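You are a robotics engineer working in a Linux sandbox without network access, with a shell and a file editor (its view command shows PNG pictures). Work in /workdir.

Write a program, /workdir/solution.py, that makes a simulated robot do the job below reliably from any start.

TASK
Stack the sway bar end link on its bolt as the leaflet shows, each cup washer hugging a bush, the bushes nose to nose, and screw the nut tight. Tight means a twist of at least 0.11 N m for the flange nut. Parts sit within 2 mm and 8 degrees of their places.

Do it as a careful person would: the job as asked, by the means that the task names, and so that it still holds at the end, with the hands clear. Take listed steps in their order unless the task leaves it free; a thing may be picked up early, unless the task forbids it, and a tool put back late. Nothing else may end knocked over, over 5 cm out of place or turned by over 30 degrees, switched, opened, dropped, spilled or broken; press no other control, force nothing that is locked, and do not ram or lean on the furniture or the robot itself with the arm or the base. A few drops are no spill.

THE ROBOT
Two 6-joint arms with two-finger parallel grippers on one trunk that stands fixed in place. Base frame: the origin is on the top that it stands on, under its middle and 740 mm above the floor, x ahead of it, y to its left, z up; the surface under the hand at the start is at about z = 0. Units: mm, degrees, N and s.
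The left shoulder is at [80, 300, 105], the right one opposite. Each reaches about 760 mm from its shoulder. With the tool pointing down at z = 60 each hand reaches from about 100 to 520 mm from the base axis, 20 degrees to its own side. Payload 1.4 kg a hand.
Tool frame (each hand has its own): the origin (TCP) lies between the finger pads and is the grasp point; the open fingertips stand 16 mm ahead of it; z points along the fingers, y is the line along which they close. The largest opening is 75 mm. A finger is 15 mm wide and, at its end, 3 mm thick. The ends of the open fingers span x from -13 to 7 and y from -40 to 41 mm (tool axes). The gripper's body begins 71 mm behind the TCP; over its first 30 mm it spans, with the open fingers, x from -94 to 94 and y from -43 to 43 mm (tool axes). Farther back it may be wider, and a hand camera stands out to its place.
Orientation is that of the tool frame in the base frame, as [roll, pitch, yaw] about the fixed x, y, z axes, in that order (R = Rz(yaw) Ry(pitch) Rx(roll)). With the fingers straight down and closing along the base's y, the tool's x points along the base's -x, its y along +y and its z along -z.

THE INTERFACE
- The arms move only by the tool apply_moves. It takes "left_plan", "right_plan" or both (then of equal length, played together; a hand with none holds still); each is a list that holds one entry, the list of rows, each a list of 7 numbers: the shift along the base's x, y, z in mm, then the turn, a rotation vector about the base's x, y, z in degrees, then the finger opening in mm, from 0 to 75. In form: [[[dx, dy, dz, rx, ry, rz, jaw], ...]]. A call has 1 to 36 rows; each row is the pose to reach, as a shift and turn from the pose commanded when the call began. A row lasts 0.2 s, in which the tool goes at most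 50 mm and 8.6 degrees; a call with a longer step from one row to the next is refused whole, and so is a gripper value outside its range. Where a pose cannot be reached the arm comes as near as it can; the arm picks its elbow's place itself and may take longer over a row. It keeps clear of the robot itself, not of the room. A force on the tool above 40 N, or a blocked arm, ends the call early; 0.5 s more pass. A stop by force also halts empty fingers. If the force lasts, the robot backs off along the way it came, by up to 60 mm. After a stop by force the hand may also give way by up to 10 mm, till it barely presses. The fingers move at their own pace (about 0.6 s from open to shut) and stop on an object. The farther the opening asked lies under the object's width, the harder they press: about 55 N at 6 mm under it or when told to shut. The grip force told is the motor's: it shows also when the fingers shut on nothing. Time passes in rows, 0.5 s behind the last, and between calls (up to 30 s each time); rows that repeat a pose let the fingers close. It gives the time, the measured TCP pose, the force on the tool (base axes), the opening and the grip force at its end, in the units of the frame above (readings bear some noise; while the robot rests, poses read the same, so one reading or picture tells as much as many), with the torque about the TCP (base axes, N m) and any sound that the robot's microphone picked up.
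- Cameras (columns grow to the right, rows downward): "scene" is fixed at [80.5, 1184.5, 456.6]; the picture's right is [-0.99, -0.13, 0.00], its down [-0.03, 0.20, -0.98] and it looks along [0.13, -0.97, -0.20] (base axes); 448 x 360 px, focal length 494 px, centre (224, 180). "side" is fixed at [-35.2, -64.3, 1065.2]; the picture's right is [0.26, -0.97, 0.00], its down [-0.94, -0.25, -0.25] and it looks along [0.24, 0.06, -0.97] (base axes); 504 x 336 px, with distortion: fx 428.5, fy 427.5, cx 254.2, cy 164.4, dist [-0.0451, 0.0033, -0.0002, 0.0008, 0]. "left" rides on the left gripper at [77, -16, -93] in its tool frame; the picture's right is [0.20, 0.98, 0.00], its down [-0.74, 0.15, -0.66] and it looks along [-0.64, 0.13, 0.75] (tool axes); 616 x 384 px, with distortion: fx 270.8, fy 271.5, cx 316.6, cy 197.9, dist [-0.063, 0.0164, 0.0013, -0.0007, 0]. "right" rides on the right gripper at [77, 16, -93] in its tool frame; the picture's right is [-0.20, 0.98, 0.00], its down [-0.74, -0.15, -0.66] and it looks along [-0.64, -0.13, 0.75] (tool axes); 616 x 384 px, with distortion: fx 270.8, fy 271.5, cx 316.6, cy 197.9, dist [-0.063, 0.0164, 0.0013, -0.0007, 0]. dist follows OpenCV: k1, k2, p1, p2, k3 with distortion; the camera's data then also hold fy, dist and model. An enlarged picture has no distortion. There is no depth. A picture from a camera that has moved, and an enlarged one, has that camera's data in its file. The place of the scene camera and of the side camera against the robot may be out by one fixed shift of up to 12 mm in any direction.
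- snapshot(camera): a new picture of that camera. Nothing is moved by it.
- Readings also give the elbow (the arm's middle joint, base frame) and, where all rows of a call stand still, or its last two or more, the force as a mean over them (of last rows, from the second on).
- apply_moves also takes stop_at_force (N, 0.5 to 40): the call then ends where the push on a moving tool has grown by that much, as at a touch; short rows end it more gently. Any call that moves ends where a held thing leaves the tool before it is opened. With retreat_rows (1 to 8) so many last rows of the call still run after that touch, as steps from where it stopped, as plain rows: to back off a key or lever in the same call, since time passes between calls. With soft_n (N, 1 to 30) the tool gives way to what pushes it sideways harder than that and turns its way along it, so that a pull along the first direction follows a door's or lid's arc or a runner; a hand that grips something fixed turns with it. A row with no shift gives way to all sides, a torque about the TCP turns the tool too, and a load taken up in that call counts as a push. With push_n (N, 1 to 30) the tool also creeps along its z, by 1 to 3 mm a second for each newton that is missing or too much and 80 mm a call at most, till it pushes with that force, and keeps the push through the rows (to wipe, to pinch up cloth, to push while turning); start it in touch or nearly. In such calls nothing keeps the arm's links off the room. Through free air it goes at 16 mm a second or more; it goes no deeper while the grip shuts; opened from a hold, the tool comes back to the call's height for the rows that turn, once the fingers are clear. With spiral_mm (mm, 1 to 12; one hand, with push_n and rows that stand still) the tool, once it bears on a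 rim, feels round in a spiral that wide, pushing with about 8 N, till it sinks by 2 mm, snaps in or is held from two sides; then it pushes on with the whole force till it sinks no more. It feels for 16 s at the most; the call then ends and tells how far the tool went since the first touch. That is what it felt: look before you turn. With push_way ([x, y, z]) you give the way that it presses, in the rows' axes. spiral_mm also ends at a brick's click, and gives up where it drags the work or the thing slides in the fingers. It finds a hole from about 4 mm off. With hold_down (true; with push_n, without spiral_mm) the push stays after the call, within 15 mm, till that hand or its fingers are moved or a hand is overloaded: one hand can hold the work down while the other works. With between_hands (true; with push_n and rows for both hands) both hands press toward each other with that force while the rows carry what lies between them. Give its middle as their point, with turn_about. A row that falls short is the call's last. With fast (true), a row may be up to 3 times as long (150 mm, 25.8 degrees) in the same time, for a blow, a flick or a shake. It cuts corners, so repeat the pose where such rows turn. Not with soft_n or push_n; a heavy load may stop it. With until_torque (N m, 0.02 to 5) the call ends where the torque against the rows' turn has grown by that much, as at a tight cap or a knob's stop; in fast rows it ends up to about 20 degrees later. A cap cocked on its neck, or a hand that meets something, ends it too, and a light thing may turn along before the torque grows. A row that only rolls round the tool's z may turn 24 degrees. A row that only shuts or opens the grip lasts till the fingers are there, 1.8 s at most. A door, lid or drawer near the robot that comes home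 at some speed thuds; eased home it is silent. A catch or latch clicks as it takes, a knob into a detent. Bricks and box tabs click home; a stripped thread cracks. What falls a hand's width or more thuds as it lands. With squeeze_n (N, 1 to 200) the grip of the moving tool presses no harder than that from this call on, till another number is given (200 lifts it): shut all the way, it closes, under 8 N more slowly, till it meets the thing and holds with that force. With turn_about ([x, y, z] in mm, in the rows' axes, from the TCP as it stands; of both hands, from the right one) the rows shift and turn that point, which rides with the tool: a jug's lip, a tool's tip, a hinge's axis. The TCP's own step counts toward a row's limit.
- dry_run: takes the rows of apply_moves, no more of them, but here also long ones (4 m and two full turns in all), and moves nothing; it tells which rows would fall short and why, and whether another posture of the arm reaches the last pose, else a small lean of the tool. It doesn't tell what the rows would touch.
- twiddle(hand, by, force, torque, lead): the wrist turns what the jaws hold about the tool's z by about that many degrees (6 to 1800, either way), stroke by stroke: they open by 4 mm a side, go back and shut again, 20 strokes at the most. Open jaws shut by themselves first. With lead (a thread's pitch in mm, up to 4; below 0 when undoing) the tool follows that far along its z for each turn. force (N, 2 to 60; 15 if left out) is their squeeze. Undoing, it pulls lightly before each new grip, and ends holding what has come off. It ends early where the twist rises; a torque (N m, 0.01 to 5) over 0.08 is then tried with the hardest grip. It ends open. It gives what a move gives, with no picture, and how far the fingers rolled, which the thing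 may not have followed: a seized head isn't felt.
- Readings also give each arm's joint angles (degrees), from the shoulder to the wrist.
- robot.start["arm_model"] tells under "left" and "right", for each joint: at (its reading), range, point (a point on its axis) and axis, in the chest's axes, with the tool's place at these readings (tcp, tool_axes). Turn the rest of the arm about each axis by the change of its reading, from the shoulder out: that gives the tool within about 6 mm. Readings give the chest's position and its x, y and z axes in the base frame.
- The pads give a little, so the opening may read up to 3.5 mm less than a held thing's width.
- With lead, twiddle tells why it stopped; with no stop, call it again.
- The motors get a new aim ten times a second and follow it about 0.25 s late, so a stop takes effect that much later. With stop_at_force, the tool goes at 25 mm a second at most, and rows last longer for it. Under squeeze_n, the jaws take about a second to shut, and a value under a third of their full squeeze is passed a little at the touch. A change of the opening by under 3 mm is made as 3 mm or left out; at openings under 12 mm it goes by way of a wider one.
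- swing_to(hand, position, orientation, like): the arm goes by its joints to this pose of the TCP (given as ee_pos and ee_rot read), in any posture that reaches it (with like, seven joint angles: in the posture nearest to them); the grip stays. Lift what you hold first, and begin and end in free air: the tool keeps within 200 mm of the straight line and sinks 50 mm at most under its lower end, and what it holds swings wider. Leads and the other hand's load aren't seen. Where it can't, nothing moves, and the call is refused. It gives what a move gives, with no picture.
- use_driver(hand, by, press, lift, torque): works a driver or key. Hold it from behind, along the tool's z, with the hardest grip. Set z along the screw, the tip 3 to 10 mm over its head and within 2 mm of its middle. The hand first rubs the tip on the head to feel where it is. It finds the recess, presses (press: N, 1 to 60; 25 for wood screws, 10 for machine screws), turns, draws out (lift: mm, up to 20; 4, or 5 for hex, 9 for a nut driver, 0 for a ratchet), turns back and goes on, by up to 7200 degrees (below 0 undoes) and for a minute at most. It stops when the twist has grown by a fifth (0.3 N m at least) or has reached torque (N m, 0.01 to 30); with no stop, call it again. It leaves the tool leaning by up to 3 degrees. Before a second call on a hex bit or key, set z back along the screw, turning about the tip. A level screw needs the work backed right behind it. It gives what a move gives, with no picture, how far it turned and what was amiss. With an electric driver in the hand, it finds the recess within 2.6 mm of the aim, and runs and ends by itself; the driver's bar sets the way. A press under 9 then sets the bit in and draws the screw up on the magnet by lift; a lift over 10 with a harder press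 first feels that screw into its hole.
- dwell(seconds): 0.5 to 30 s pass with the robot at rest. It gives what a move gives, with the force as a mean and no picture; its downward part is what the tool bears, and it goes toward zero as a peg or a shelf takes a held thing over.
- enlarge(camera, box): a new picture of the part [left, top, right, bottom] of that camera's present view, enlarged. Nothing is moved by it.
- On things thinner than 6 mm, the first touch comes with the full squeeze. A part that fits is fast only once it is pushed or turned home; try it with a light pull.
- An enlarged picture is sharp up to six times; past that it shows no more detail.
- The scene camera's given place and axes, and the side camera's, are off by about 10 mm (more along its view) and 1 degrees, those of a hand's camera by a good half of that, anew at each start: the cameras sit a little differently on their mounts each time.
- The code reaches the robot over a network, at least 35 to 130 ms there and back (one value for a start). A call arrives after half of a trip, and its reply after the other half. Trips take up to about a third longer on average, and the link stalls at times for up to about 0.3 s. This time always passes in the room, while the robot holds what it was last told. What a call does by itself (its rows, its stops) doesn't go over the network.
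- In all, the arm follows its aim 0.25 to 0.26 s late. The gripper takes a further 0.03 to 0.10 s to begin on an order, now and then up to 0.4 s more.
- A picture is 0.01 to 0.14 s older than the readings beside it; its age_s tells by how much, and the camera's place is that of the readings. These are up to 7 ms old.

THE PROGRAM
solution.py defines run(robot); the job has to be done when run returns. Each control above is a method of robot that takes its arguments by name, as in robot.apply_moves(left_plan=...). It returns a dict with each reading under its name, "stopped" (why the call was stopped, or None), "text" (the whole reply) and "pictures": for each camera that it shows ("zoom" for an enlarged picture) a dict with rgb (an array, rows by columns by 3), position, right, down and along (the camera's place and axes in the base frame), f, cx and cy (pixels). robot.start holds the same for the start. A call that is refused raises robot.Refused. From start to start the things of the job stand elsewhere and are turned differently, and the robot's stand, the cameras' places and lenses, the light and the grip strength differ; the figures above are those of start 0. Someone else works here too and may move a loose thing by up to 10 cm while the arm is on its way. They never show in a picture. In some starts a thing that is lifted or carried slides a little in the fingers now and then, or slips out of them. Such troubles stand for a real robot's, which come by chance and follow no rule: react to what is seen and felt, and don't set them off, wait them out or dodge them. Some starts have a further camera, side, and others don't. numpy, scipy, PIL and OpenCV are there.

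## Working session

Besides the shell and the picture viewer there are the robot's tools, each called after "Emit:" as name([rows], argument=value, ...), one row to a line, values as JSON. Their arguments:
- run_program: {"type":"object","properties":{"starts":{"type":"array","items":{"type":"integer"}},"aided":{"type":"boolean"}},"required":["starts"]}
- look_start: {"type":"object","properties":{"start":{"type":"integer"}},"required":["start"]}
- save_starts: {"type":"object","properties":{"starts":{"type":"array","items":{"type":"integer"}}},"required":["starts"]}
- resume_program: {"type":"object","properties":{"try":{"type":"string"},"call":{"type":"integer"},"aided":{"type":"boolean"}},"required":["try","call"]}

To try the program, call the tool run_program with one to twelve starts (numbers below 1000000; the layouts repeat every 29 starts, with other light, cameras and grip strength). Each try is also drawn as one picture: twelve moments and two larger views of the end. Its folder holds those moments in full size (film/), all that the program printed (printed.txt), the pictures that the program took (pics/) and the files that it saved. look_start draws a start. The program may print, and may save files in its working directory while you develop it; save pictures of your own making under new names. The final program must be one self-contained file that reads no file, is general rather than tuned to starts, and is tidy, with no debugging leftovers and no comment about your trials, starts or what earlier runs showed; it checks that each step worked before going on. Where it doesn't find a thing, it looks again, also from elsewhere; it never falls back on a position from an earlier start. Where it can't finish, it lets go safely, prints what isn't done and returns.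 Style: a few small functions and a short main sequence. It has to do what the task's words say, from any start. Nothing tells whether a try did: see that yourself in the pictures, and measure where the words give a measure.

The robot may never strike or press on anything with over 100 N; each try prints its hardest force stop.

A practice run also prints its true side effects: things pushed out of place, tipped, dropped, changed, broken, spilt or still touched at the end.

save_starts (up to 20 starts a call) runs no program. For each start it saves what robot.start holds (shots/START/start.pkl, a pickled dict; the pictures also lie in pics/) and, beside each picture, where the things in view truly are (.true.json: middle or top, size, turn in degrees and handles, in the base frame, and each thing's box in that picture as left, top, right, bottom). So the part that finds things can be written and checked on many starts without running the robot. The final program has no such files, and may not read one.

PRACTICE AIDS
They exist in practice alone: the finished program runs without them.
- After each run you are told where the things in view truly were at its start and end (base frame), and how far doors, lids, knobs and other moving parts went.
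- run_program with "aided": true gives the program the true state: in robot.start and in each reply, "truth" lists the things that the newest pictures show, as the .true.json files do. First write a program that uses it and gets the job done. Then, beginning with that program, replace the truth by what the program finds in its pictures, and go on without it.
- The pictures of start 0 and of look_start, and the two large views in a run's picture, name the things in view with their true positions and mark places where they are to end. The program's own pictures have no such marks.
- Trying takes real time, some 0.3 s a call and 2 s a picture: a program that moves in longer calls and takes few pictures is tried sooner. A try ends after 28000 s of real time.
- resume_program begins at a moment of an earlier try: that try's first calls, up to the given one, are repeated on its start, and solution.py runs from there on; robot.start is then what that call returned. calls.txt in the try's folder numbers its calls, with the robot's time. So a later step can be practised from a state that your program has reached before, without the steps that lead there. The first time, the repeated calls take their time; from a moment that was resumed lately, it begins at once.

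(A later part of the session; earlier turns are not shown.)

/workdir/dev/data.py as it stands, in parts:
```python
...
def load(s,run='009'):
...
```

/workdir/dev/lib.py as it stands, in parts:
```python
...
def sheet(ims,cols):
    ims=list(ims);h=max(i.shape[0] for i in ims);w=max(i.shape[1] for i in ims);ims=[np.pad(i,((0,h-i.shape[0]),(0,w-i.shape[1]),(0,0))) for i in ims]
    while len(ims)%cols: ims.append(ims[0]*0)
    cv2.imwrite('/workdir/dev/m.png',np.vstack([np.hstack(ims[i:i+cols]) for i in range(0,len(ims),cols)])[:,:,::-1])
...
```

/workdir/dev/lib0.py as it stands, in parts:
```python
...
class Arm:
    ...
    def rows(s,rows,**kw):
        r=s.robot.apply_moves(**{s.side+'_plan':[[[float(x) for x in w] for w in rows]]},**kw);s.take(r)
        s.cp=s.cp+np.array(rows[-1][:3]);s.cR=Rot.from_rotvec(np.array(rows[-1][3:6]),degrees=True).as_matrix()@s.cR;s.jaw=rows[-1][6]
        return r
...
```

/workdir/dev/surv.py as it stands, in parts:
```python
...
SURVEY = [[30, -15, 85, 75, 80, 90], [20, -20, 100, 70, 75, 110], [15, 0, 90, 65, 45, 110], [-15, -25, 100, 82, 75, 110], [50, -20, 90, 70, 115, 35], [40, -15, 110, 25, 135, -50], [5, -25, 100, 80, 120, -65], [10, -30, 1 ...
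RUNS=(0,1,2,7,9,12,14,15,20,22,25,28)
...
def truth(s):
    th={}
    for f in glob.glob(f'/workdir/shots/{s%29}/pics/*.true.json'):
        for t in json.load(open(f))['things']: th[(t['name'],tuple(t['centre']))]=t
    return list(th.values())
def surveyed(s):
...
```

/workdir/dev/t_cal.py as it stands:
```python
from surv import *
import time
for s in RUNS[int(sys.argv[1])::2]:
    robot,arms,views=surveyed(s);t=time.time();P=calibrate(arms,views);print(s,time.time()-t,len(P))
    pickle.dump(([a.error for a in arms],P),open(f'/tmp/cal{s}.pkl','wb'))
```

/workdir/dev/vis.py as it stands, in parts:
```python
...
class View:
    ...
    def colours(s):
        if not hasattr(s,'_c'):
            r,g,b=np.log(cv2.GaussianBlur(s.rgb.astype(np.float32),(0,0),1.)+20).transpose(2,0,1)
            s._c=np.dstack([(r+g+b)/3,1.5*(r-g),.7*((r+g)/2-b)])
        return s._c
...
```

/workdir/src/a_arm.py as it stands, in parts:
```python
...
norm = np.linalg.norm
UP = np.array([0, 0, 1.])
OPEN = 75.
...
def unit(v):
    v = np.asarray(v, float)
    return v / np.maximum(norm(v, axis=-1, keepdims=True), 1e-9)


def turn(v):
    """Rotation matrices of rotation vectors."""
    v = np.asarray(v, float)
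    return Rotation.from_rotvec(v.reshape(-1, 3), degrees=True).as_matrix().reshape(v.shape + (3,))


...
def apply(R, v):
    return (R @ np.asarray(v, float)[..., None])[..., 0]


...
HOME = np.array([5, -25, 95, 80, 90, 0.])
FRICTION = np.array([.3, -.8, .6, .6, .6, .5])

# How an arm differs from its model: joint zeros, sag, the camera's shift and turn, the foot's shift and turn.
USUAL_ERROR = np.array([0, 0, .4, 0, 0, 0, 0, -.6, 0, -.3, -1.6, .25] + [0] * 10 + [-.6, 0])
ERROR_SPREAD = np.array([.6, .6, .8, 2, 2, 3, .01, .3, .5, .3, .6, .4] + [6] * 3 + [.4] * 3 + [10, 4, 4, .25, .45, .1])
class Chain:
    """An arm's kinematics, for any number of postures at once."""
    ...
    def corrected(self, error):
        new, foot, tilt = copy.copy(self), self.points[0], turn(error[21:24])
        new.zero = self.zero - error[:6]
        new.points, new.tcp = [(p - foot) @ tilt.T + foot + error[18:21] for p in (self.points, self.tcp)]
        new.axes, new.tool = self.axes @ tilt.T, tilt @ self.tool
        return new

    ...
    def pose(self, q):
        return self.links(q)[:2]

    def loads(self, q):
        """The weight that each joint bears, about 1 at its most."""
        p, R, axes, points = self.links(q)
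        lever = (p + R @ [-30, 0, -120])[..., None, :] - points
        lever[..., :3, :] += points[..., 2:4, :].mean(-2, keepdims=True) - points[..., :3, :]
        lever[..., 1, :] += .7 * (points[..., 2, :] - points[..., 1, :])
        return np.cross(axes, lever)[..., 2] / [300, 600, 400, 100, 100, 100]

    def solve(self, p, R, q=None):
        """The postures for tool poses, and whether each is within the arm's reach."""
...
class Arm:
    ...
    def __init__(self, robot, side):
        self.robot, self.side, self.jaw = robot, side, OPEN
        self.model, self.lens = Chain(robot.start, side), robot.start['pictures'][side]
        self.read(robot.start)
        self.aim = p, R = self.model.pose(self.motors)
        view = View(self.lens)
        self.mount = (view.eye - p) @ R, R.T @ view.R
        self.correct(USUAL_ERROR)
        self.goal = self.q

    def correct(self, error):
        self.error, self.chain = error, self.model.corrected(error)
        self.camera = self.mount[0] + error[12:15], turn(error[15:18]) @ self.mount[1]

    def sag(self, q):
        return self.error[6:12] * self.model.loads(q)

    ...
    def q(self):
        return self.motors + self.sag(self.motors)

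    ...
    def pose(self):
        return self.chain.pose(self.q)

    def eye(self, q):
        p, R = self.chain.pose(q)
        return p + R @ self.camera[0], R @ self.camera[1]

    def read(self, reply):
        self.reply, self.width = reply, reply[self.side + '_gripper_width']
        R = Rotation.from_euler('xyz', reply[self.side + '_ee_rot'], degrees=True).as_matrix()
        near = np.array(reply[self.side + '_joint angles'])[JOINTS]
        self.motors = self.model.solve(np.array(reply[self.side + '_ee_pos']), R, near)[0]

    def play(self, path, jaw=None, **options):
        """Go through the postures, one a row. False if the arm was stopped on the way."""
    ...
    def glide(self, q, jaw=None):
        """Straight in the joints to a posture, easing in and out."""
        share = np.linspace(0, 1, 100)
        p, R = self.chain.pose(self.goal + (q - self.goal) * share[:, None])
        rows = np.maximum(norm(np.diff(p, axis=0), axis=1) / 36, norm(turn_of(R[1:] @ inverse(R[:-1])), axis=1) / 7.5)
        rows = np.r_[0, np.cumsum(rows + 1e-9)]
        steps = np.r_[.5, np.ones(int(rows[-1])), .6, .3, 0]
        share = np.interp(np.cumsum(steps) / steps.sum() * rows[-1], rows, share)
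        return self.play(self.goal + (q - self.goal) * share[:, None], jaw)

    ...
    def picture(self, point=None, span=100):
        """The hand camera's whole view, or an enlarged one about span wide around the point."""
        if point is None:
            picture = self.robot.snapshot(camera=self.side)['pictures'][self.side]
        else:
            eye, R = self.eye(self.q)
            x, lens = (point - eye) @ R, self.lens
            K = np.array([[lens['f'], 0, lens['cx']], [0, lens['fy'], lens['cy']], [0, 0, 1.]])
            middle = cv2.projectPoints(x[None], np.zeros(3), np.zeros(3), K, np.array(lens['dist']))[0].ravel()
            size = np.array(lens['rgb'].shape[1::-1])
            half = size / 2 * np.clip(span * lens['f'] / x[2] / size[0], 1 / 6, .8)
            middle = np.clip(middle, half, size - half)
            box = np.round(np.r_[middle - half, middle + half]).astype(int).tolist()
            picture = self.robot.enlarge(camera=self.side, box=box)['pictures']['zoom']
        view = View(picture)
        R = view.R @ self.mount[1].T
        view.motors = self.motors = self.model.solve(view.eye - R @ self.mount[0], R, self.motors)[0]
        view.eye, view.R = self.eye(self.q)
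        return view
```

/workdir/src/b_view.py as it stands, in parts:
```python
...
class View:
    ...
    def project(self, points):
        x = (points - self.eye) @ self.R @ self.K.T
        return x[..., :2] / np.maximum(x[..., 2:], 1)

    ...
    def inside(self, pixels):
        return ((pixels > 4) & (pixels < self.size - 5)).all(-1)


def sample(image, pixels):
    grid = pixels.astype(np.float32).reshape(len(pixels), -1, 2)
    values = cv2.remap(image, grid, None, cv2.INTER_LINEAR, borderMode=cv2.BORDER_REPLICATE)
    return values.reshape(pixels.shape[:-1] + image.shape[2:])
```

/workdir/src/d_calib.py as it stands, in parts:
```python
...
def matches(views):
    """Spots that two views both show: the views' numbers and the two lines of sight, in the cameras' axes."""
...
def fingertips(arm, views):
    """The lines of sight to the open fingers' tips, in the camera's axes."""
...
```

```bash
cd /workdir/dev; cat > t_cal2.py <<'E'
from surv import *
import time
DATA={}
if os.path.exists('/tmp/DATA.pkl'): DATA=pickle.load(open('/tmp/DATA.pkl','rb'))
else:
  for s in RUNS:
    robot,arms,views=surveyed(s);M=matches(views);tips=[fingertips(a,[v for v in views if v.arm is a]) for a in arms]
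    DATA[s]=([a.model for a in arms],[a.mount for a in arms],np.array([v.motors for v in views]).reshape(2,14,6),M,tips,[c[2]['pictures'][c[1]['camera']]['age_s'] for c in robot.calls[:robot.i] if c[0]=='snapshot'])
  pickle.dump(DATA,open('/tmp/DATA.pkl','wb'))
S=np.array(SURVEY,float);DIR=np.sign(S-np.vstack([HOME,S[:-1]]))
def fit(s,extra,x0=None):
    K,mount,Q,(i,j,a,b),tips,age=DATA[s];weight = (1 + np.bincount(i * 100 + j)[i * 100 + j] / 30) ** -.5
    G=[K[k].loads(Q[k]) for k in (0,1)]
    def misses(x):
        E=[];Rs=[];off=[]
        for k,e in enumerate(x.reshape(2,-1)):
            q=Q[k]+e[6:12]*G[k]+e[24:30]*np.tanh(G[k]*8)+e[30:36]*DIR
            if len(e)>36: q=q+e[36:].reshape(14,6)
            p,R=K[k].corrected(e).pose(q);c=mount[k][0]+e[12:15],turn(e[15:18])@mount[k][1]
            E.append(p+R@c[0]);Rs.append(R@c[1]);off.append(np.cross(tips[k]@c[1].T,FINGERTIPS-c[0]))
        eyes=np.vstack(E);Rs=np.vstack(Rs)
        rays, base = np.array([apply(Rs[i], a), apply(Rs[j], b)]), eyes[j] - eyes[i]
        normals = np.cross(unit(base), rays)
        gap = 271 * (normals[0] * rays[1]).sum(1) / np.sqrt((normals ** 2).sum((0, 2)) + 1e-4)
        return np.r_[gap, np.ravel(off)]
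    pr=np.tile(np.r_[ERROR_SPREAD,extra],2);usual=np.tile(np.r_[USUAL_ERROR,np.zeros(len(extra))],2);x=usual.copy();act=np.flatnonzero(pr>.001)
    for scale in (20,10,5,2,1,.7,.5,.4,.3,.3):
        miss=misses(x);J=np.array([misses(x+.01*np.eye(len(x))[k])-miss for k in act])*100
        W=J*np.r_[weight,np.full(12,2)]**2/(scale**2+miss**2);x[act]-=np.linalg.solve(W@J.T+np.diag(pr[act]**-2.),W@miss+(x-usual)[act]/pr[act]**2)
    m=misses(x);return x.reshape(2,-1),np.median(np.abs(m)),np.abs(m[-12:]).max()
if __name__=='__main__':
  for name,extra in dict(g=[0]+[.5]*5+[0]*6,d=[0]*6+[.3]*6,gd=[0]+[.5]*5+[.3]*6).items():
    O=[fit(s,np.array(extra,float)) for s in RUNS[int(sys.argv[1])::2]];X=np.vstack([o[0] for o in O])
    print(name,np.array([o[1] for o in O]),np.array([o[2] for o in O]));print(X.mean(0).reshape(-1,12),X.std(0).reshape(-1,12),sep='\n')
E
python -c "
import t_cal2"; python t_cal2.py 0 > /tmp/o0 & python t_cal2.py 1 > /tmp/o1; wait; cat /tmp/o0 /tmp/o1
```

```text
g [0.23 0.2  0.23 0.22 0.23 0.2 ] [1.04 2.49 1.18 0.11 0.74 2.02]
[[-0.05 -0.05 -0.2   1.61 -0.09 -1.51  0.   -0.34 -0.56  0.08  1.16  0.32]
 [ 1.01 -1.44 -3.19 -0.06 -0.2   0.01  0.01 -0.    0.    0.01 -0.6  -0.  ]
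 [ 0.    0.05  0.24 -0.09 -0.52 -0.23  0.    0.    0.    0.    0.    0.  ]]
[[0.29 0.33 0.48 2.31 1.29 1.28 0.   0.17 0.2  0.21 0.46 0.05]
 [5.   4.39 5.61 0.36 0.28 0.66 5.47 1.89 2.61 0.12 0.21 0.01]
 [0.   0.27 0.19 0.15 0.07 0.06 0.   0.   0.   0.   0.   0.  ]]
d [0.17 0.16 0.17 0.15 0.18 0.17] [0.84 0.39 0.49 0.61 0.68 0.51]
[[ 0.03  0.46  0.17  0.76 -0.1  -1.13  0.   -0.34 -0.1  -0.34 -1.16 -0.16]
 [ 0.24 -1.44 -1.63 -0.06 -0.03  0.05 -0.    0.    0.    0.01 -0.6  -0.  ]
 [ 0.    0.    0.    0.    0.    0.   -0.18 -0.03 -0.    0.   -0.06  0.03]]
[[0.27 0.27 0.5  2.22 1.27 1.26 0.   0.15 0.25 0.12 0.2  0.23]
 [5.19 4.13 5.85 0.37 0.27 0.38 5.49 1.47 2.42 0.13 0.23 0.01]
 [0.   0.   0.   0.   0.   0.   0.02 0.04 0.02 0.04 0.03 0.03]]
gd [0.16 0.15 0.17 0.14 0.17 0.15] [0.49 0.15 0.34 0.24 0.54 0.38]
[[ 0.02  0.36  0.13  0.99 -0.07 -1.2   0.   -0.32 -0.07 -0.25 -0.45  0.24]
 [ 0.44 -1.32 -1.95 -0.05 -0.06  0.1   0.    0.    0.    0.01 -0.6  -0.  ]
 [ 0.   -0.12  0.1  -0.06 -0.18 -0.11 -0.14 -0.02  0.01 -0.   -0.04  0.01]]
[[0.26 0.34 0.31 2.12 1.25 1.27 0.   0.18 0.31 0.14 0.17 0.03]
 [5.11 4.08 5.76 0.37 0.26 0.41 5.45 1.44 2.09 0.09 0.21 0.01]
 [0.   0.29 0.12 0.13 0.04 0.08 0.02 0.03 0.01 0.04 0.03 0.04]]
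g [0.21 0.3  0.22 0.22 0.22 0.23] [0.21 0.59 0.42 0.6  0.5  1.12]
[[-0.23 -0.24 -0.05  1.1  -0.03 -1.06  0.   -0.36 -0.48  0.05  1.16  0.31]
 [-0.1   0.37  1.1   0.12 -0.09  0.18  0.02 -0.   -0.   -0.03 -0.6  -0.  ]
 [ 0.    0.01  0.18 -0.05 -0.53 -0.15  0.    0.    0.    0.    0.    0.  ]]
[[0.51 0.42 0.49 2.15 1.44 2.14 0.   0.21 0.31 0.17 0.38 0.05]
 [3.88 4.36 5.47 0.33 0.22 0.51 6.95 3.43 3.64 0.16 0.63 0.02]
 [0.   0.22 0.19 0.11 0.09 0.13 0.   0.   0.   0.   0.   0.  ]]
d [0.16 0.25 0.15 0.17 0.17 0.18] [0.47 0.35 0.32 0.58 0.11 0.38]
[[-0.13  0.26  0.37  0.25 -0.08 -0.93  0.   -0.3  -0.08 -0.3  -1.05  0.02]
 [-1.02  0.35  2.18  0.15  0.05  0.05 -0.    0.    0.   -0.04 -0.6  -0.  ]
 [ 0.    0.    0.    0.    0.    0.   -0.19 -0.05 -0.01 -0.01 -0.07  0.01]]
[[0.45 0.47 0.4  2.31 1.42 2.15 0.   0.13 0.31 0.1  0.13 0.3 ]
 [4.08 4.26 5.41 0.37 0.22 0.43 6.78 2.68 3.55 0.16 0.55 0.01]
 [0.   0.   0.   0.   0.   0.   0.02 0.04 0.02 0.02 0.03 0.06]]
gd [0.16 0.24 0.15 0.16 0.16 0.16] [0.4  0.2  0.18 0.37 0.1  0.45]
[[-0.12  0.09  0.38  0.48 -0.01 -0.93  0.   -0.3   0.08 -0.22 -0.43  0.25]
 [-0.89  0.33  1.96  0.15  0.05  0.05  0.    0.    0.   -0.04 -0.6  -0.  ]
 [ 0.   -0.19  0.   -0.04 -0.17 -0.05 -0.16 -0.03  0.   -0.02 -0.03 -0.02]]
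[[0.47 0.41 0.36 2.2  1.41 2.14 0.   0.15 0.3  0.07 0.29 0.04]
 [4.02 4.25 5.38 0.32 0.22 0.42 6.84 2.86 3.87 0.14 0.64 0.01]
 [0.   0.11 0.14 0.12 0.09 0.07 0.01 0.02 0.02 0.02 0.02 0.05]]
```

```bash
cd /workdir; python - <<'E'
import re
s=open('src/a_arm.py').read()
s=s.replace("""FRICTION = np.array([.3, -.8, .6, .6, .6, .5])
""","""FRICTION = np.array([.3, -.8, .6, .6, .6, .5])
BACKLASH = np.array([.18, .04, 0, 0, .06, 0])
""")
s=s.replace("np.array([0, 0, .4, 0, 0, 0, 0, -.6, 0, -.3, -1.6, .25] + [0] * 10 + [-.6, 0])","np.array([0, .2, .3, 0, 0, 0, 0, -.4, -.1, -.3, -1.2, 0] + [0] * 10 + [-.6, 0])")
s=s.replace("""        self.robot, self.side, self.jaw = robot, side, OPEN
        self.model, self.lens = Chain(robot.start, side), robot.start['pictures'][side]
""","""        self.robot, self.side, self.jaw = robot, side, OPEN
        self.model, self.lens = Chain(robot.start, side), robot.start['pictures'][side]
        self.motors, self.lash = self.model.zero, np.zeros(6)
""")
s=s.replace("return self.motors + self.sag(self.motors)","return self.motors + self.lash + self.sag(self.motors)")
s=s.replace("""        self.motors = self.model.solve(np.array(reply[self.side + '_ee_pos']), R, near)[0]
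""","""        motors = self.model.solve(np.array(reply[self.side + '_ee_pos']), R, near)[0]
        self.motors, self.lash = motors, np.clip(self.lash + self.motors - motors, -BACKLASH, BACKLASH)
""")
s=s.replace("""        view.motors = self.motors = self.model.solve(view.eye - R @ self.mount[0], R, self.motors)[0]
""","""        self.motors = self.model.solve(view.eye - R @ self.mount[0], R, self.motors)[0]
        view.arm, view.motors = self, self.motors + self.lash
""")
open('src/a_arm.py','w').write(s)
E
cd dev; python t_cal.py 0 > /tmp/o0 & python t_cal.py 1 > /tmp/o1; wait; cat /tmp/o0 /tmp/o1 | grep -v '^ \[' 
cat > t_leaf.py <<'E'
from surv import *
ims=[]
for s in RUNS:
    e,P=pickle.load(open(f'/tmp/cal{s}.pkl','rb'));im=np.full((400,700,3),255,np.uint8)
    for p in P: cv2.circle(im,(int(350-p[1]/2),int(400-p[0]/2)),1,(255,0,0) if p[2]>60 else (0,0,255) if p[2]>-8 else (0,200,0),-1)
    for t in truth(s):
        if 'leaflet' in t['name'] or 'board' in t['name']:
            c=np.array(t['centre']);b=np.array([[1,1,0],[1,-1,0],[-1,-1,0],[-1,1,0]])*t['size']/2@turn([0,0,t['yaw']]).T+c
            cv2.polylines(im,[np.c_[350-b[:,1]/2,400-b[:,0]/2].astype(np.int32)],1,(0,0,0))
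    cv2.putText(im,str(s),(5,20),0,.7,(0,0,0));ims.append(im[:,50:650])
sheet(ims,3)
E
python t_leaf.py
```

```text
calibrated 4662 0.18 [ 0.15  0.01  0.1  -0.24 -0.   -0.16  0.87  0.3   0.72 -0.01 -0.07  0.01] 
0 7.355355501174927 4026
calibrated 6822 0.17 [ 0.15  0.09  0.12 -0.17  0.09 -0.18  0.58 -0.18  0.27 -0.15 -0.69  0.03] 
2 7.142435073852539 6050
calibrated 6004 0.19 [ 0.14  0.07  0.1  -0.24  0.08 -0.2   0.89  0.02  0.57 -0.14 -0.13 -0.06] 
9 7.157583475112915 5049
calibrated 3414 0.15 [ 0.1  -0.01  0.06 -0.65 -0.01 -0.38  0.26  0.02  0.18 -0.35  0.03 -0.24] 
14 5.865190744400024 2998
calibrated 3417 0.2 [ 0.04 -0.88 -0.21 -0.04  0.04 -0.04  0.1  -0.13  0.   -0.52 -0.22 -0.26] 
20 5.80949068069458 2768
calibrated 6495 0.18 [ 0.12 -0.15  0.06 -0.62  0.07 -0.48  0.77  0.12  0.53 -0.17 -0.07 -0.09] 
25 7.686668395996094 5631
calibrated 4677 0.19 [ 0.42 -0.05  0.25 -0.32 -0.34 -0.02  0.09  0.04  0.08 -0.13 -0.06 -0.08] 
1 6.717214584350586 4057
calibrated 6139 0.26 [ 0.32 -0.06  0.18 -0.22 -0.03 -0.12  0.18 -0.02  0.11 -0.04 -0.98  0.25] 
7 7.468663930892944 4650
calibrated 3927 0.16 [ 0.12 -0.14  0.06 -0.38  0.17 -0.35 -0.    0.06  0.03 -0.06 -0.03 -0.04] 
12 5.869112968444824 3395
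calibrated 4335 0.19 [ 0.02 -0.48 -0.1  -0.67  0.02 -0.46 -0.03 -0.41 -0.28 -0.13  0.1  -0.1 ] 
15 6.345938444137573 3677
calibrated 4981 0.19 [ 0.01 -0.12 -0.02 -0.   -0.07  0.04  0.22  0.1   0.19 -0.11 -0.03 -0.06] 
22 6.848917722702026 4239
calibrated 5538 0.2 [-0.04 -0.51 -0.13 -0.22  0.13 -0.21  0.05 -0.03  0.01 -0.3  -0.02 -0.19] 
28 7.257724285125732 4746
```

View /workdir/dev/m.png

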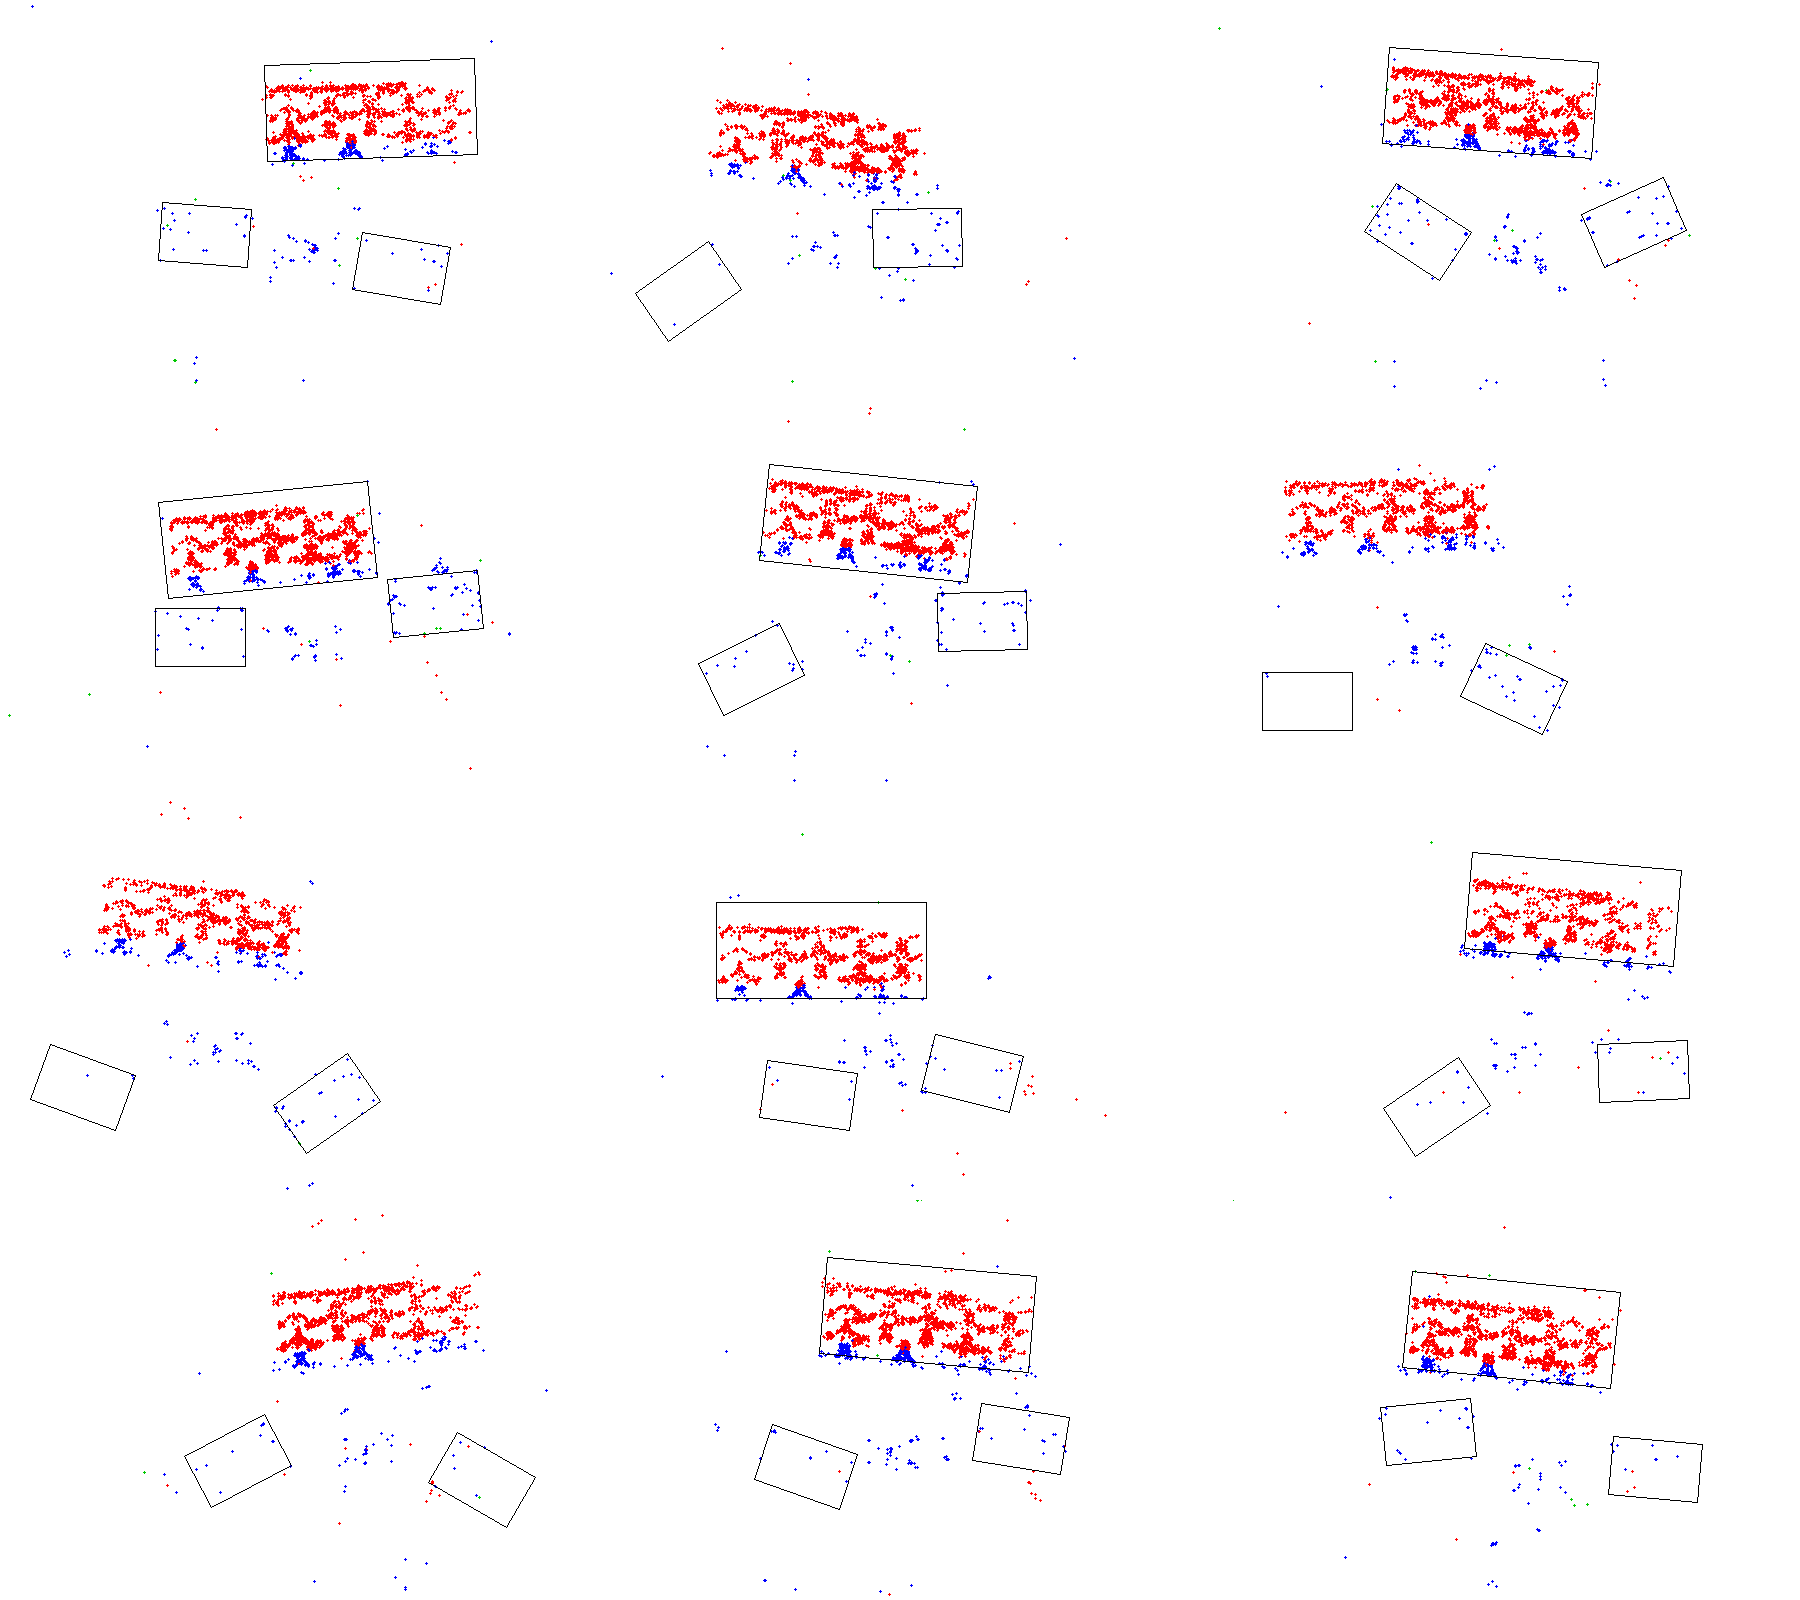

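```bash
cd /workdir/dev; cat > t7.py <<'E'
from t_cal2 import *
for s in (7,20):
  for extra in ([0]*6+[.3]*6+[.3]*84,):
    x,m,f=fit(s,np.array(extra,float));print(m,f);print(x[:,:36]);print(x[:,36:].reshape(2,14,6).transpose(0,2,1));print(DATA[s][5])
E
python t7.py; head -c 600 ../runs/010_start7/printed.txt; python - <<'E'
import json
for s in ('left','right'):
    print(json.load(open(f'/workdir/runs/010_start7/pics/000_{s}.json')))
E
```

```text
0.1940424603040811 0.4600300172745193
[[ -0.4    0.14  -0.11  -5.73  -2.38  -0.05   0.    -0.31  -0.08  -0.27  -2.04  -0.01  -5.51   4.46  -0.34  -0.13   0.16  -0.46 -13.54   1.61   5.05  -0.21   0.35   0.01   0.     0.     0.     0.     0.     0.    -0.18
   -0.1   -0.01  -0.01  -0.03   0.1 ]
 [ -0.91   0.1    0.71   1.55  -0.35   3.05   0.    -0.4   -0.08  -0.31  -1.44  -0.1   -5.86  -6.08   6.79   0.21   0.71   0.3   13.57  -1.61  -5.05   0.    -1.58  -0.03   0.     0.     0.     0.     0.     0.    -0.2
    0.51   0.2   -0.02  -0.09   0.14]]
[[[ 0.15  0.04  0.06 -0.01  0.06 -0.06 -0.14 -0.33 -0.19  0.07  0.   -0.14  0.29  0.11]
  [-0.08  0.14 -0.13 -0.03 -0.07 -0.04 -0.1   0.51  0.02 -0.09  0.13 -0.15 -0.36  0.25]
  [ 0.08 -0.33  0.16 -0.04  0.04  0.14  0.    0.1   0.14  0.17  0.    0.   -0.08 -0.45]
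  [-0.13  0.18 -0.31 -0.09  0.05  0.1   0.06 -0.19  0.17  0.1  -0.13  0.12  0.07 -0.11]
  [ 0.05 -0.03 -0.1   0.12  0.03  0.11 -0.1  -0.39 -0.03 -0.02  0.07  0.14  0.44 -0.34]
  [-0.07 -0.1   0.02 -0.16 -0.02 -0.05 -0.11  0.05  0.01 -0.04  0.01 -0.    0.16  0.29]]

 [[ 0.2   0.23  0.1  -0.48 -0.12 -0.04 -0.02 -0.03  0.06 -0.06  0.01 -0.06  0.24 -0.26]
  [ 0.15 -0.28 -0.06 -1.25  0.32  0.28  0.21 -0.31 -0.48  0.52 -0.09  0.21  0.53  0.23]
  [-0.21  0.65 -0.55 -0.22 -0.1  -0.4   0.19 -0.15 -0.19  0.33  0.08  0.09  0.29  0.26]
  [ 0.12 -0.45  0.23  0.19 -0.03 -0.29 -0.   -0.09  0.15  0.14  0.26  0.08 -0.23 -0.04]
  [ 0.1   0.11  0.11  0.15 -0.19  0.04 -0.07  0.03  0.19 -0.11 -0.09 -0.11  0.19 -0.38]
  [-0.08 -0.24 -0.09 -0.57  0.26 -0.25 -0.03  0.21 -0.19  0.13  0.23  0.1   0.35  0.21]]]
[0.122, 0.118, 0.141, 0.115, 0.118, 0.14, 0.138, 0.134, 0.13, 0.137, 0.136, 0.122, 0.123, 0.129, 0.119, 0.135, 0.141, 0.135, 0.114, 0.123, 0.111, 0.118, 0.113, 0.121, 0.14, 0.126, 0.126, 0.133]
0.15219840042079172 0.11968139012903833
[[ 0.33  0.24  0.32  4.23  2.25  0.8   0.   -0.51 -0.12 -0.36 -1.42 -0.04  1.75  8.15 -5.19 -0.6  -0.08 -0.82  4.66 -1.07 -1.93  0.15 -0.58 -0.01  0.    0.    0.    0.    0.    0.   -0.15  0.09 -0.01 -0.14  0.02 -0.1 ]
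 [ 0.5   0.72  0.26  1.83  0.98 -1.03  0.   -0.34 -0.13 -0.33 -1.    0.   -5.24 -2.15 -2.02 -0.2  -0.13  0.5  -4.65  1.07  1.93 -0.07 -0.62  0.01  0.    0.    0.    0.    0.    0.   -0.15 -0.07 -0.04  0.03  0.02 -0.09]]
[[[-0.03 -0.07  0.11  0.14  0.06  0.06  0.04  0.   -0.09 -0.01 -0.07 -0.06 -0.03  0.04]
  [ 0.02  0.08  0.02 -0.37  0.03  0.09 -0.24  0.   -0.15  0.01  0.03  0.23  0.25  0.02]
  [ 0.04  0.1  -0.12 -0.19 -0.   -0.01 -0.26  0.   -0.06  0.17  0.    0.01  0.17  0.15]
  [ 0.03  0.13  0.12 -0.21  0.01 -0.01 -0.25  0.   -0.06  0.31 -0.04 -0.06  0.09  0.04]
  [ 0.08  0.03 -0.04 -0.02 -0.08  0.04 -0.02  0.    0.   -0.1  -0.02  0.09  0.11 -0.02]
  [-0.11  0.12 -0.06 -0.22  0.01  0.04  0.1   0.    0.14 -0.05 -0.2   0.18 -0.    0.07]]

 [[-0.06 -0.09  0.22  0.03  0.14  0.07 -0.   -0.03  0.02 -0.06 -0.08  0.1  -0.11 -0.03]
  [-0.12 -0.09  0.01  0.05  0.03  0.1  -0.04  0.05  0.12 -0.03 -0.13  0.03  0.11  0.04]
  [ 0.14  0.14  0.18 -0.01  0.08  0.01 -0.19 -0.02 -0.01 -0.26 -0.06 -0.01 -0.05  0.06]
  [ 0.15  0.19 -0.1   0.16  0.04 -0.12  0.03 -0.03 -0.15  0.07  0.03 -0.01 -0.06 -0.14]
  [-0.03 -0.11  0.1  -0.13  0.06  0.01  0.13  0.02  0.01 -0.09 -0.03  0.03  0.01  0.05]
  [-0.05 -0.08  0.    0.05  0.06 -0.01 -0.01 -0.04  0.03 -0.09  0.05 -0.06  0.13  0.  ]]]
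[0.021, 0.032, 0.023, 0.049, 0.035, 0.039, 0.021, 0.023, 0.034, 0.036, 0.03, 0.021, 0.026, 0.051, 0.029, 0.043, 0.044, 0.046, 0.043, 0.046, 0.039, 0.03, 0.031, 0.043, 0.047, 0.048, 0.029, 0.048]
{'position': [320.1, 279.6, 217.8], 'right': [-0.2078, 0.9781, -0.0059], 'down': [0.7476, 0.1626, 0.644], 'along': [0.6309, 0.1295, -0.765], 'f': 270.8, 'cx': 316.6, 'cy': 197.9, 'fy': 271.5, 'dist': [-0.063, 0.0164, 0.0013, -0.0007, 0], 'model': 'radial', 'age_s': 0.136}
{'position': [321.6, -279.8, 216.0], 'right': [0.1993, 0.9799, 0.0065], 'down': [0.7533, -0.1574, 0.6386], 'along': [0.6268, -0.1225, -0.7695], 'f': 270.8, 'cx': 316.6, 'cy': 197.9, 'fy': 271.5, 'dist': [-0.063, 0.0164, 0.0013, -0.0007, 0], 'model': 'radial', 'age_s': 0.11}
```

```bash
cd /workdir; python - <<'E'
import json,glob,collections
c=collections.Counter()
for f in glob.glob('shots/*/pics/*.true.json'):
    for t in json.load(open(f))['things']: c[(t['name'],tuple(t['size']))]+=1
print(c)
s=open('src/a_arm.py').read()
s=s.replace("np.r_[.5, np.ones(int(rows[-1])), .6, .3, 0]","np.r_[.5, np.ones(int(rows[-1])), .6, .3, 0, 0, 0]")
open('src/a_arm.py','w').write(s)
E
cat > src/e_room.py <<'E'
# ---------------------------------------------------------------- what stands on the table

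class Block:
    """A box whose upright edges are rounded."""

    def __init__(self, centre, R, half, rounding=0):
        self.centre, self.R, self.half, self.rounding = np.array(centre, float), R, np.array(half, float), rounding

    def gap(self, points):
        out = np.abs((points - self.centre) @ self.R) - self.half
        side, end = np.hypot(*np.moveaxis(np.maximum(out[..., :2] + self.rounding, 0), -1, 0)) - self.rounding, out[..., 2]
        return np.hypot(np.maximum(side, 0), np.maximum(end, 0)) + np.minimum(np.maximum(side, end), 0)


def post(foot, radius, top):
    return Block([foot[0], foot[1], 0], np.eye(3), [radius, radius, top], radius)


def find_leaflet(spots):
    """The slab under the sloping plane that most spots lie on."""
    spots = spots[(spots[:, 2] > 40) & (spots[:, 2] < 300) & (norm(spots, axis=1) < 1100)]
    a, b, c = np.random.default_rng(0).choice(spots, (3, 100))
    normals = unit(np.cross(b - a, c - a) + 1e-6)
    spots = spots[max(np.abs(normals @ spots.T - (normals * a).sum(1)[:, None]) < 4, key=np.sum)]
    normal = np.linalg.svd(spots - spots.mean(0), full_matrices=False)[2][2]
    normal *= np.sign(normal[2])
    level = unit(np.cross(UP, normal))
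    R = np.c_[level, np.cross(normal, level), normal]
    centre = R @ np.percentile(spots @ R, [1, 99], axis=0).mean(0) - 15 * normal
    return Block(centre + R[:, 1] * (120 - centre[2]) / R[2, 1], R, [235, 165, 18])


GRID = np.dstack(np.mgrid[70:600:2, -680:680:2, 0:1].astype(float)[..., 0])


def table_map(views, height):
    """The colours that most views show on a level plane."""
    layers, points = [], GRID + height * UP
    for view in views:
        pixels = view.project(points)
        shown = view.inside(pixels) & (unit(view.eye - points)[..., 2] > .55) & (sample(view.arm.mask, pixels) == 0)
        layers.append(np.where(shown[..., None], sample(view.colours, pixels), np.nan))
    layers = np.sort(layers, 0)
    count = np.isfinite(layers[..., :1]).sum(0, keepdims=True)
    middle = np.take_along_axis(layers, count // 2, 0) + np.take_along_axis(layers, np.maximum(count - 1, 0) // 2, 0)
    return np.where(count > 1, middle / 2, np.nan)[0]


def balance(arm, views):
    """Learn where the open fingers hide the view, and the table's colour in this camera."""
    grey = np.percentile([view.colours[..., 0] for view in views], 70, axis=0)
    arm.mask = cv2.dilate((grey < np.median(grey) - .3).astype(np.uint8), np.ones((9, 9)))
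    arm.tint = np.nanmedian(table_map(views, 0)[:170], (0, 1))
    for view in views:
        view.colours -= arm.tint


def corners(colours):
    """How much each place of a map stands out in all directions."""
    x, y = [np.nan_to_num(cv2.Sobel(colours, -1, *d)) for d in ((1, 0), (0, 1))]
    xx, xy, yy = [cv2.GaussianBlur(v.sum(2), (0, 0), 4) for v in (x * x, x * y, y * y)]
    return np.sqrt(np.maximum(xx + yy - np.hypot(xx - yy, 2 * xy), 0))


E
cd dev; cat >> surv.py <<'E'
def calibrated(s):
    robot,arms,views=surveyed(s);e,P=pickle.load(open(f'/tmp/cal{s}.pkl','rb'))
    for a,x in zip(arms,e):a.correct(x)
    for v in views: v.eye,v.R=v.arm.eye(v.motors+v.arm.sag(v.motors))
    for a in arms: balance(a,[v for v in views if v.arm is a])
    return robot,arms,views,P
E
cat > t_map.py <<'E'
from surv import *
import time
for s in RUNS[int(sys.argv[1])::2]:
    robot,arms,views,P=calibrated(s);t=time.time();L=find_leaflet(P)
    M=[table_map(views,h) for h in (10,27,43)];pickle.dump((M,L.__dict__),open(f'/tmp/map{s}.pkl','wb'));print(s,time.time()-t,L.centre,L.R[:,2],arms[0].tint,arms[1].tint)
E
python t_map.py 0 > /tmp/o0 & python t_map.py 1 > /tmp/o1; wait; cat /tmp/o0 /tmp/o1
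cat > t_map2.py <<'E'
from surv import *
ims=[]
def rgb(m):
    m=np.nan_to_num(m,nan=-3);l,a,b=m.transpose(2,0,1);a=a/1.5;b=b/.7
    return np.clip(np.exp(np.dstack([l+b/3+a/2,l+b/3-a/2,l-2*b/3]))*140-20,0,255).astype(np.uint8)[::-1,::-1]
if __name__=='__main__':
  for s in map(int,sys.argv[1:]):
    M,L=pickle.load(open(f'/tmp/map{s}.pkl','rb'));C=np.dstack([corners(m) for m in M])
    ims+=[rgb(M[0]),rgb(M[1]),np.clip(C*400,0,255).astype(np.uint8)[::-1,::-1]]
  sheet(ims,3)
E
python t_map2.py 0 1 7 12 22 28
```

```text
Counter({('cup washer', (34.0, 33.0, 6.0)): 560, ('blue link bush', (29.0, 27.0, 19.0)): 280, ('yellow link bush', (29.0, 27.0, 19.0)): 280, ('spacer tube', (16.0, 16.0, 45.0)): 140, ('flange nut', (23.0, 23.0, 12.0)): 140, ('bush board', (180.0, 116.0, 21.0)): 140, ('washer board', (180.0, 116.0, 29.0)): 140, ('end link leaflet', (420.0, 193.0, 265.0)): 116, ('nylon cam', (54.0, 54.0, 26.0)): 24})
0 1.929244041442871 [ 566.54 -126.67  120.  ] [-0.86 -0.03  0.51] [ 5.06 -0.1  -0.04] [ 4.92 -0.02 -0.  ]
2 1.7410647869110107 [582.72  22.89 120.  ] [-0.86  0.08  0.51] [4.89 0.06 0.04] [4.76 0.05 0.02]
9 1.8038382530212402 [552.14  64.32 120.  ] [-0.86  0.1   0.5 ] [ 5.05  0.   -0.02] [4.97 0.07 0.04]
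14 1.7142019271850586 [562.19 201.35 120.  ] [-0.85  0.09  0.51] [4.83 0.04 0.02] [4.75 0.04 0.03]
20 1.887186050415039 [ 555.15 -130.56  120.  ] [-0.86  0.09  0.5 ] [4.94 0.09 0.06] [4.86 0.09 0.05]
25 1.8187687397003174 [548.61 -43.28 120.  ] [-0.86  0.09  0.5 ] [ 5.   -0.02 -0.02] [4.85 0.02 0.01]
1 1.869478702545166 [512.21 166.85 120.  ] [-0.86  0.08  0.5 ] [4.87 0.01 0.02] [5.   0.05 0.03]
7 1.774129867553711 [513.38  64.99 120.  ] [-0.86 -0.07  0.5 ] [ 4.95  0.05 -0.01] [ 4.79 -0.   -0.04]
12 1.787677526473999 [575.17 225.56 120.  ] [-0.86 -0.03  0.5 ] [ 4.81  0.   -0.02] [ 4.74  0.04 -0.01]
15 1.782874345779419 [479.65 161.06 120.  ] [-0.86 -0.    0.5 ] [5.05 0.05 0.05] [5.04 0.05 0.06]
22 1.7319085597991943 [ 562.77 -144.31  120.  ] [-0.86 -0.08  0.5 ] [5.02 0.07 0.03] [4.85 0.2  0.09]
28 1.8025636672973633 [519.85 -12.56 120.  ] [-0.86  0.09  0.5 ] [ 5.03 -0.01  0.01] [4.88 0.05 0.05]
```

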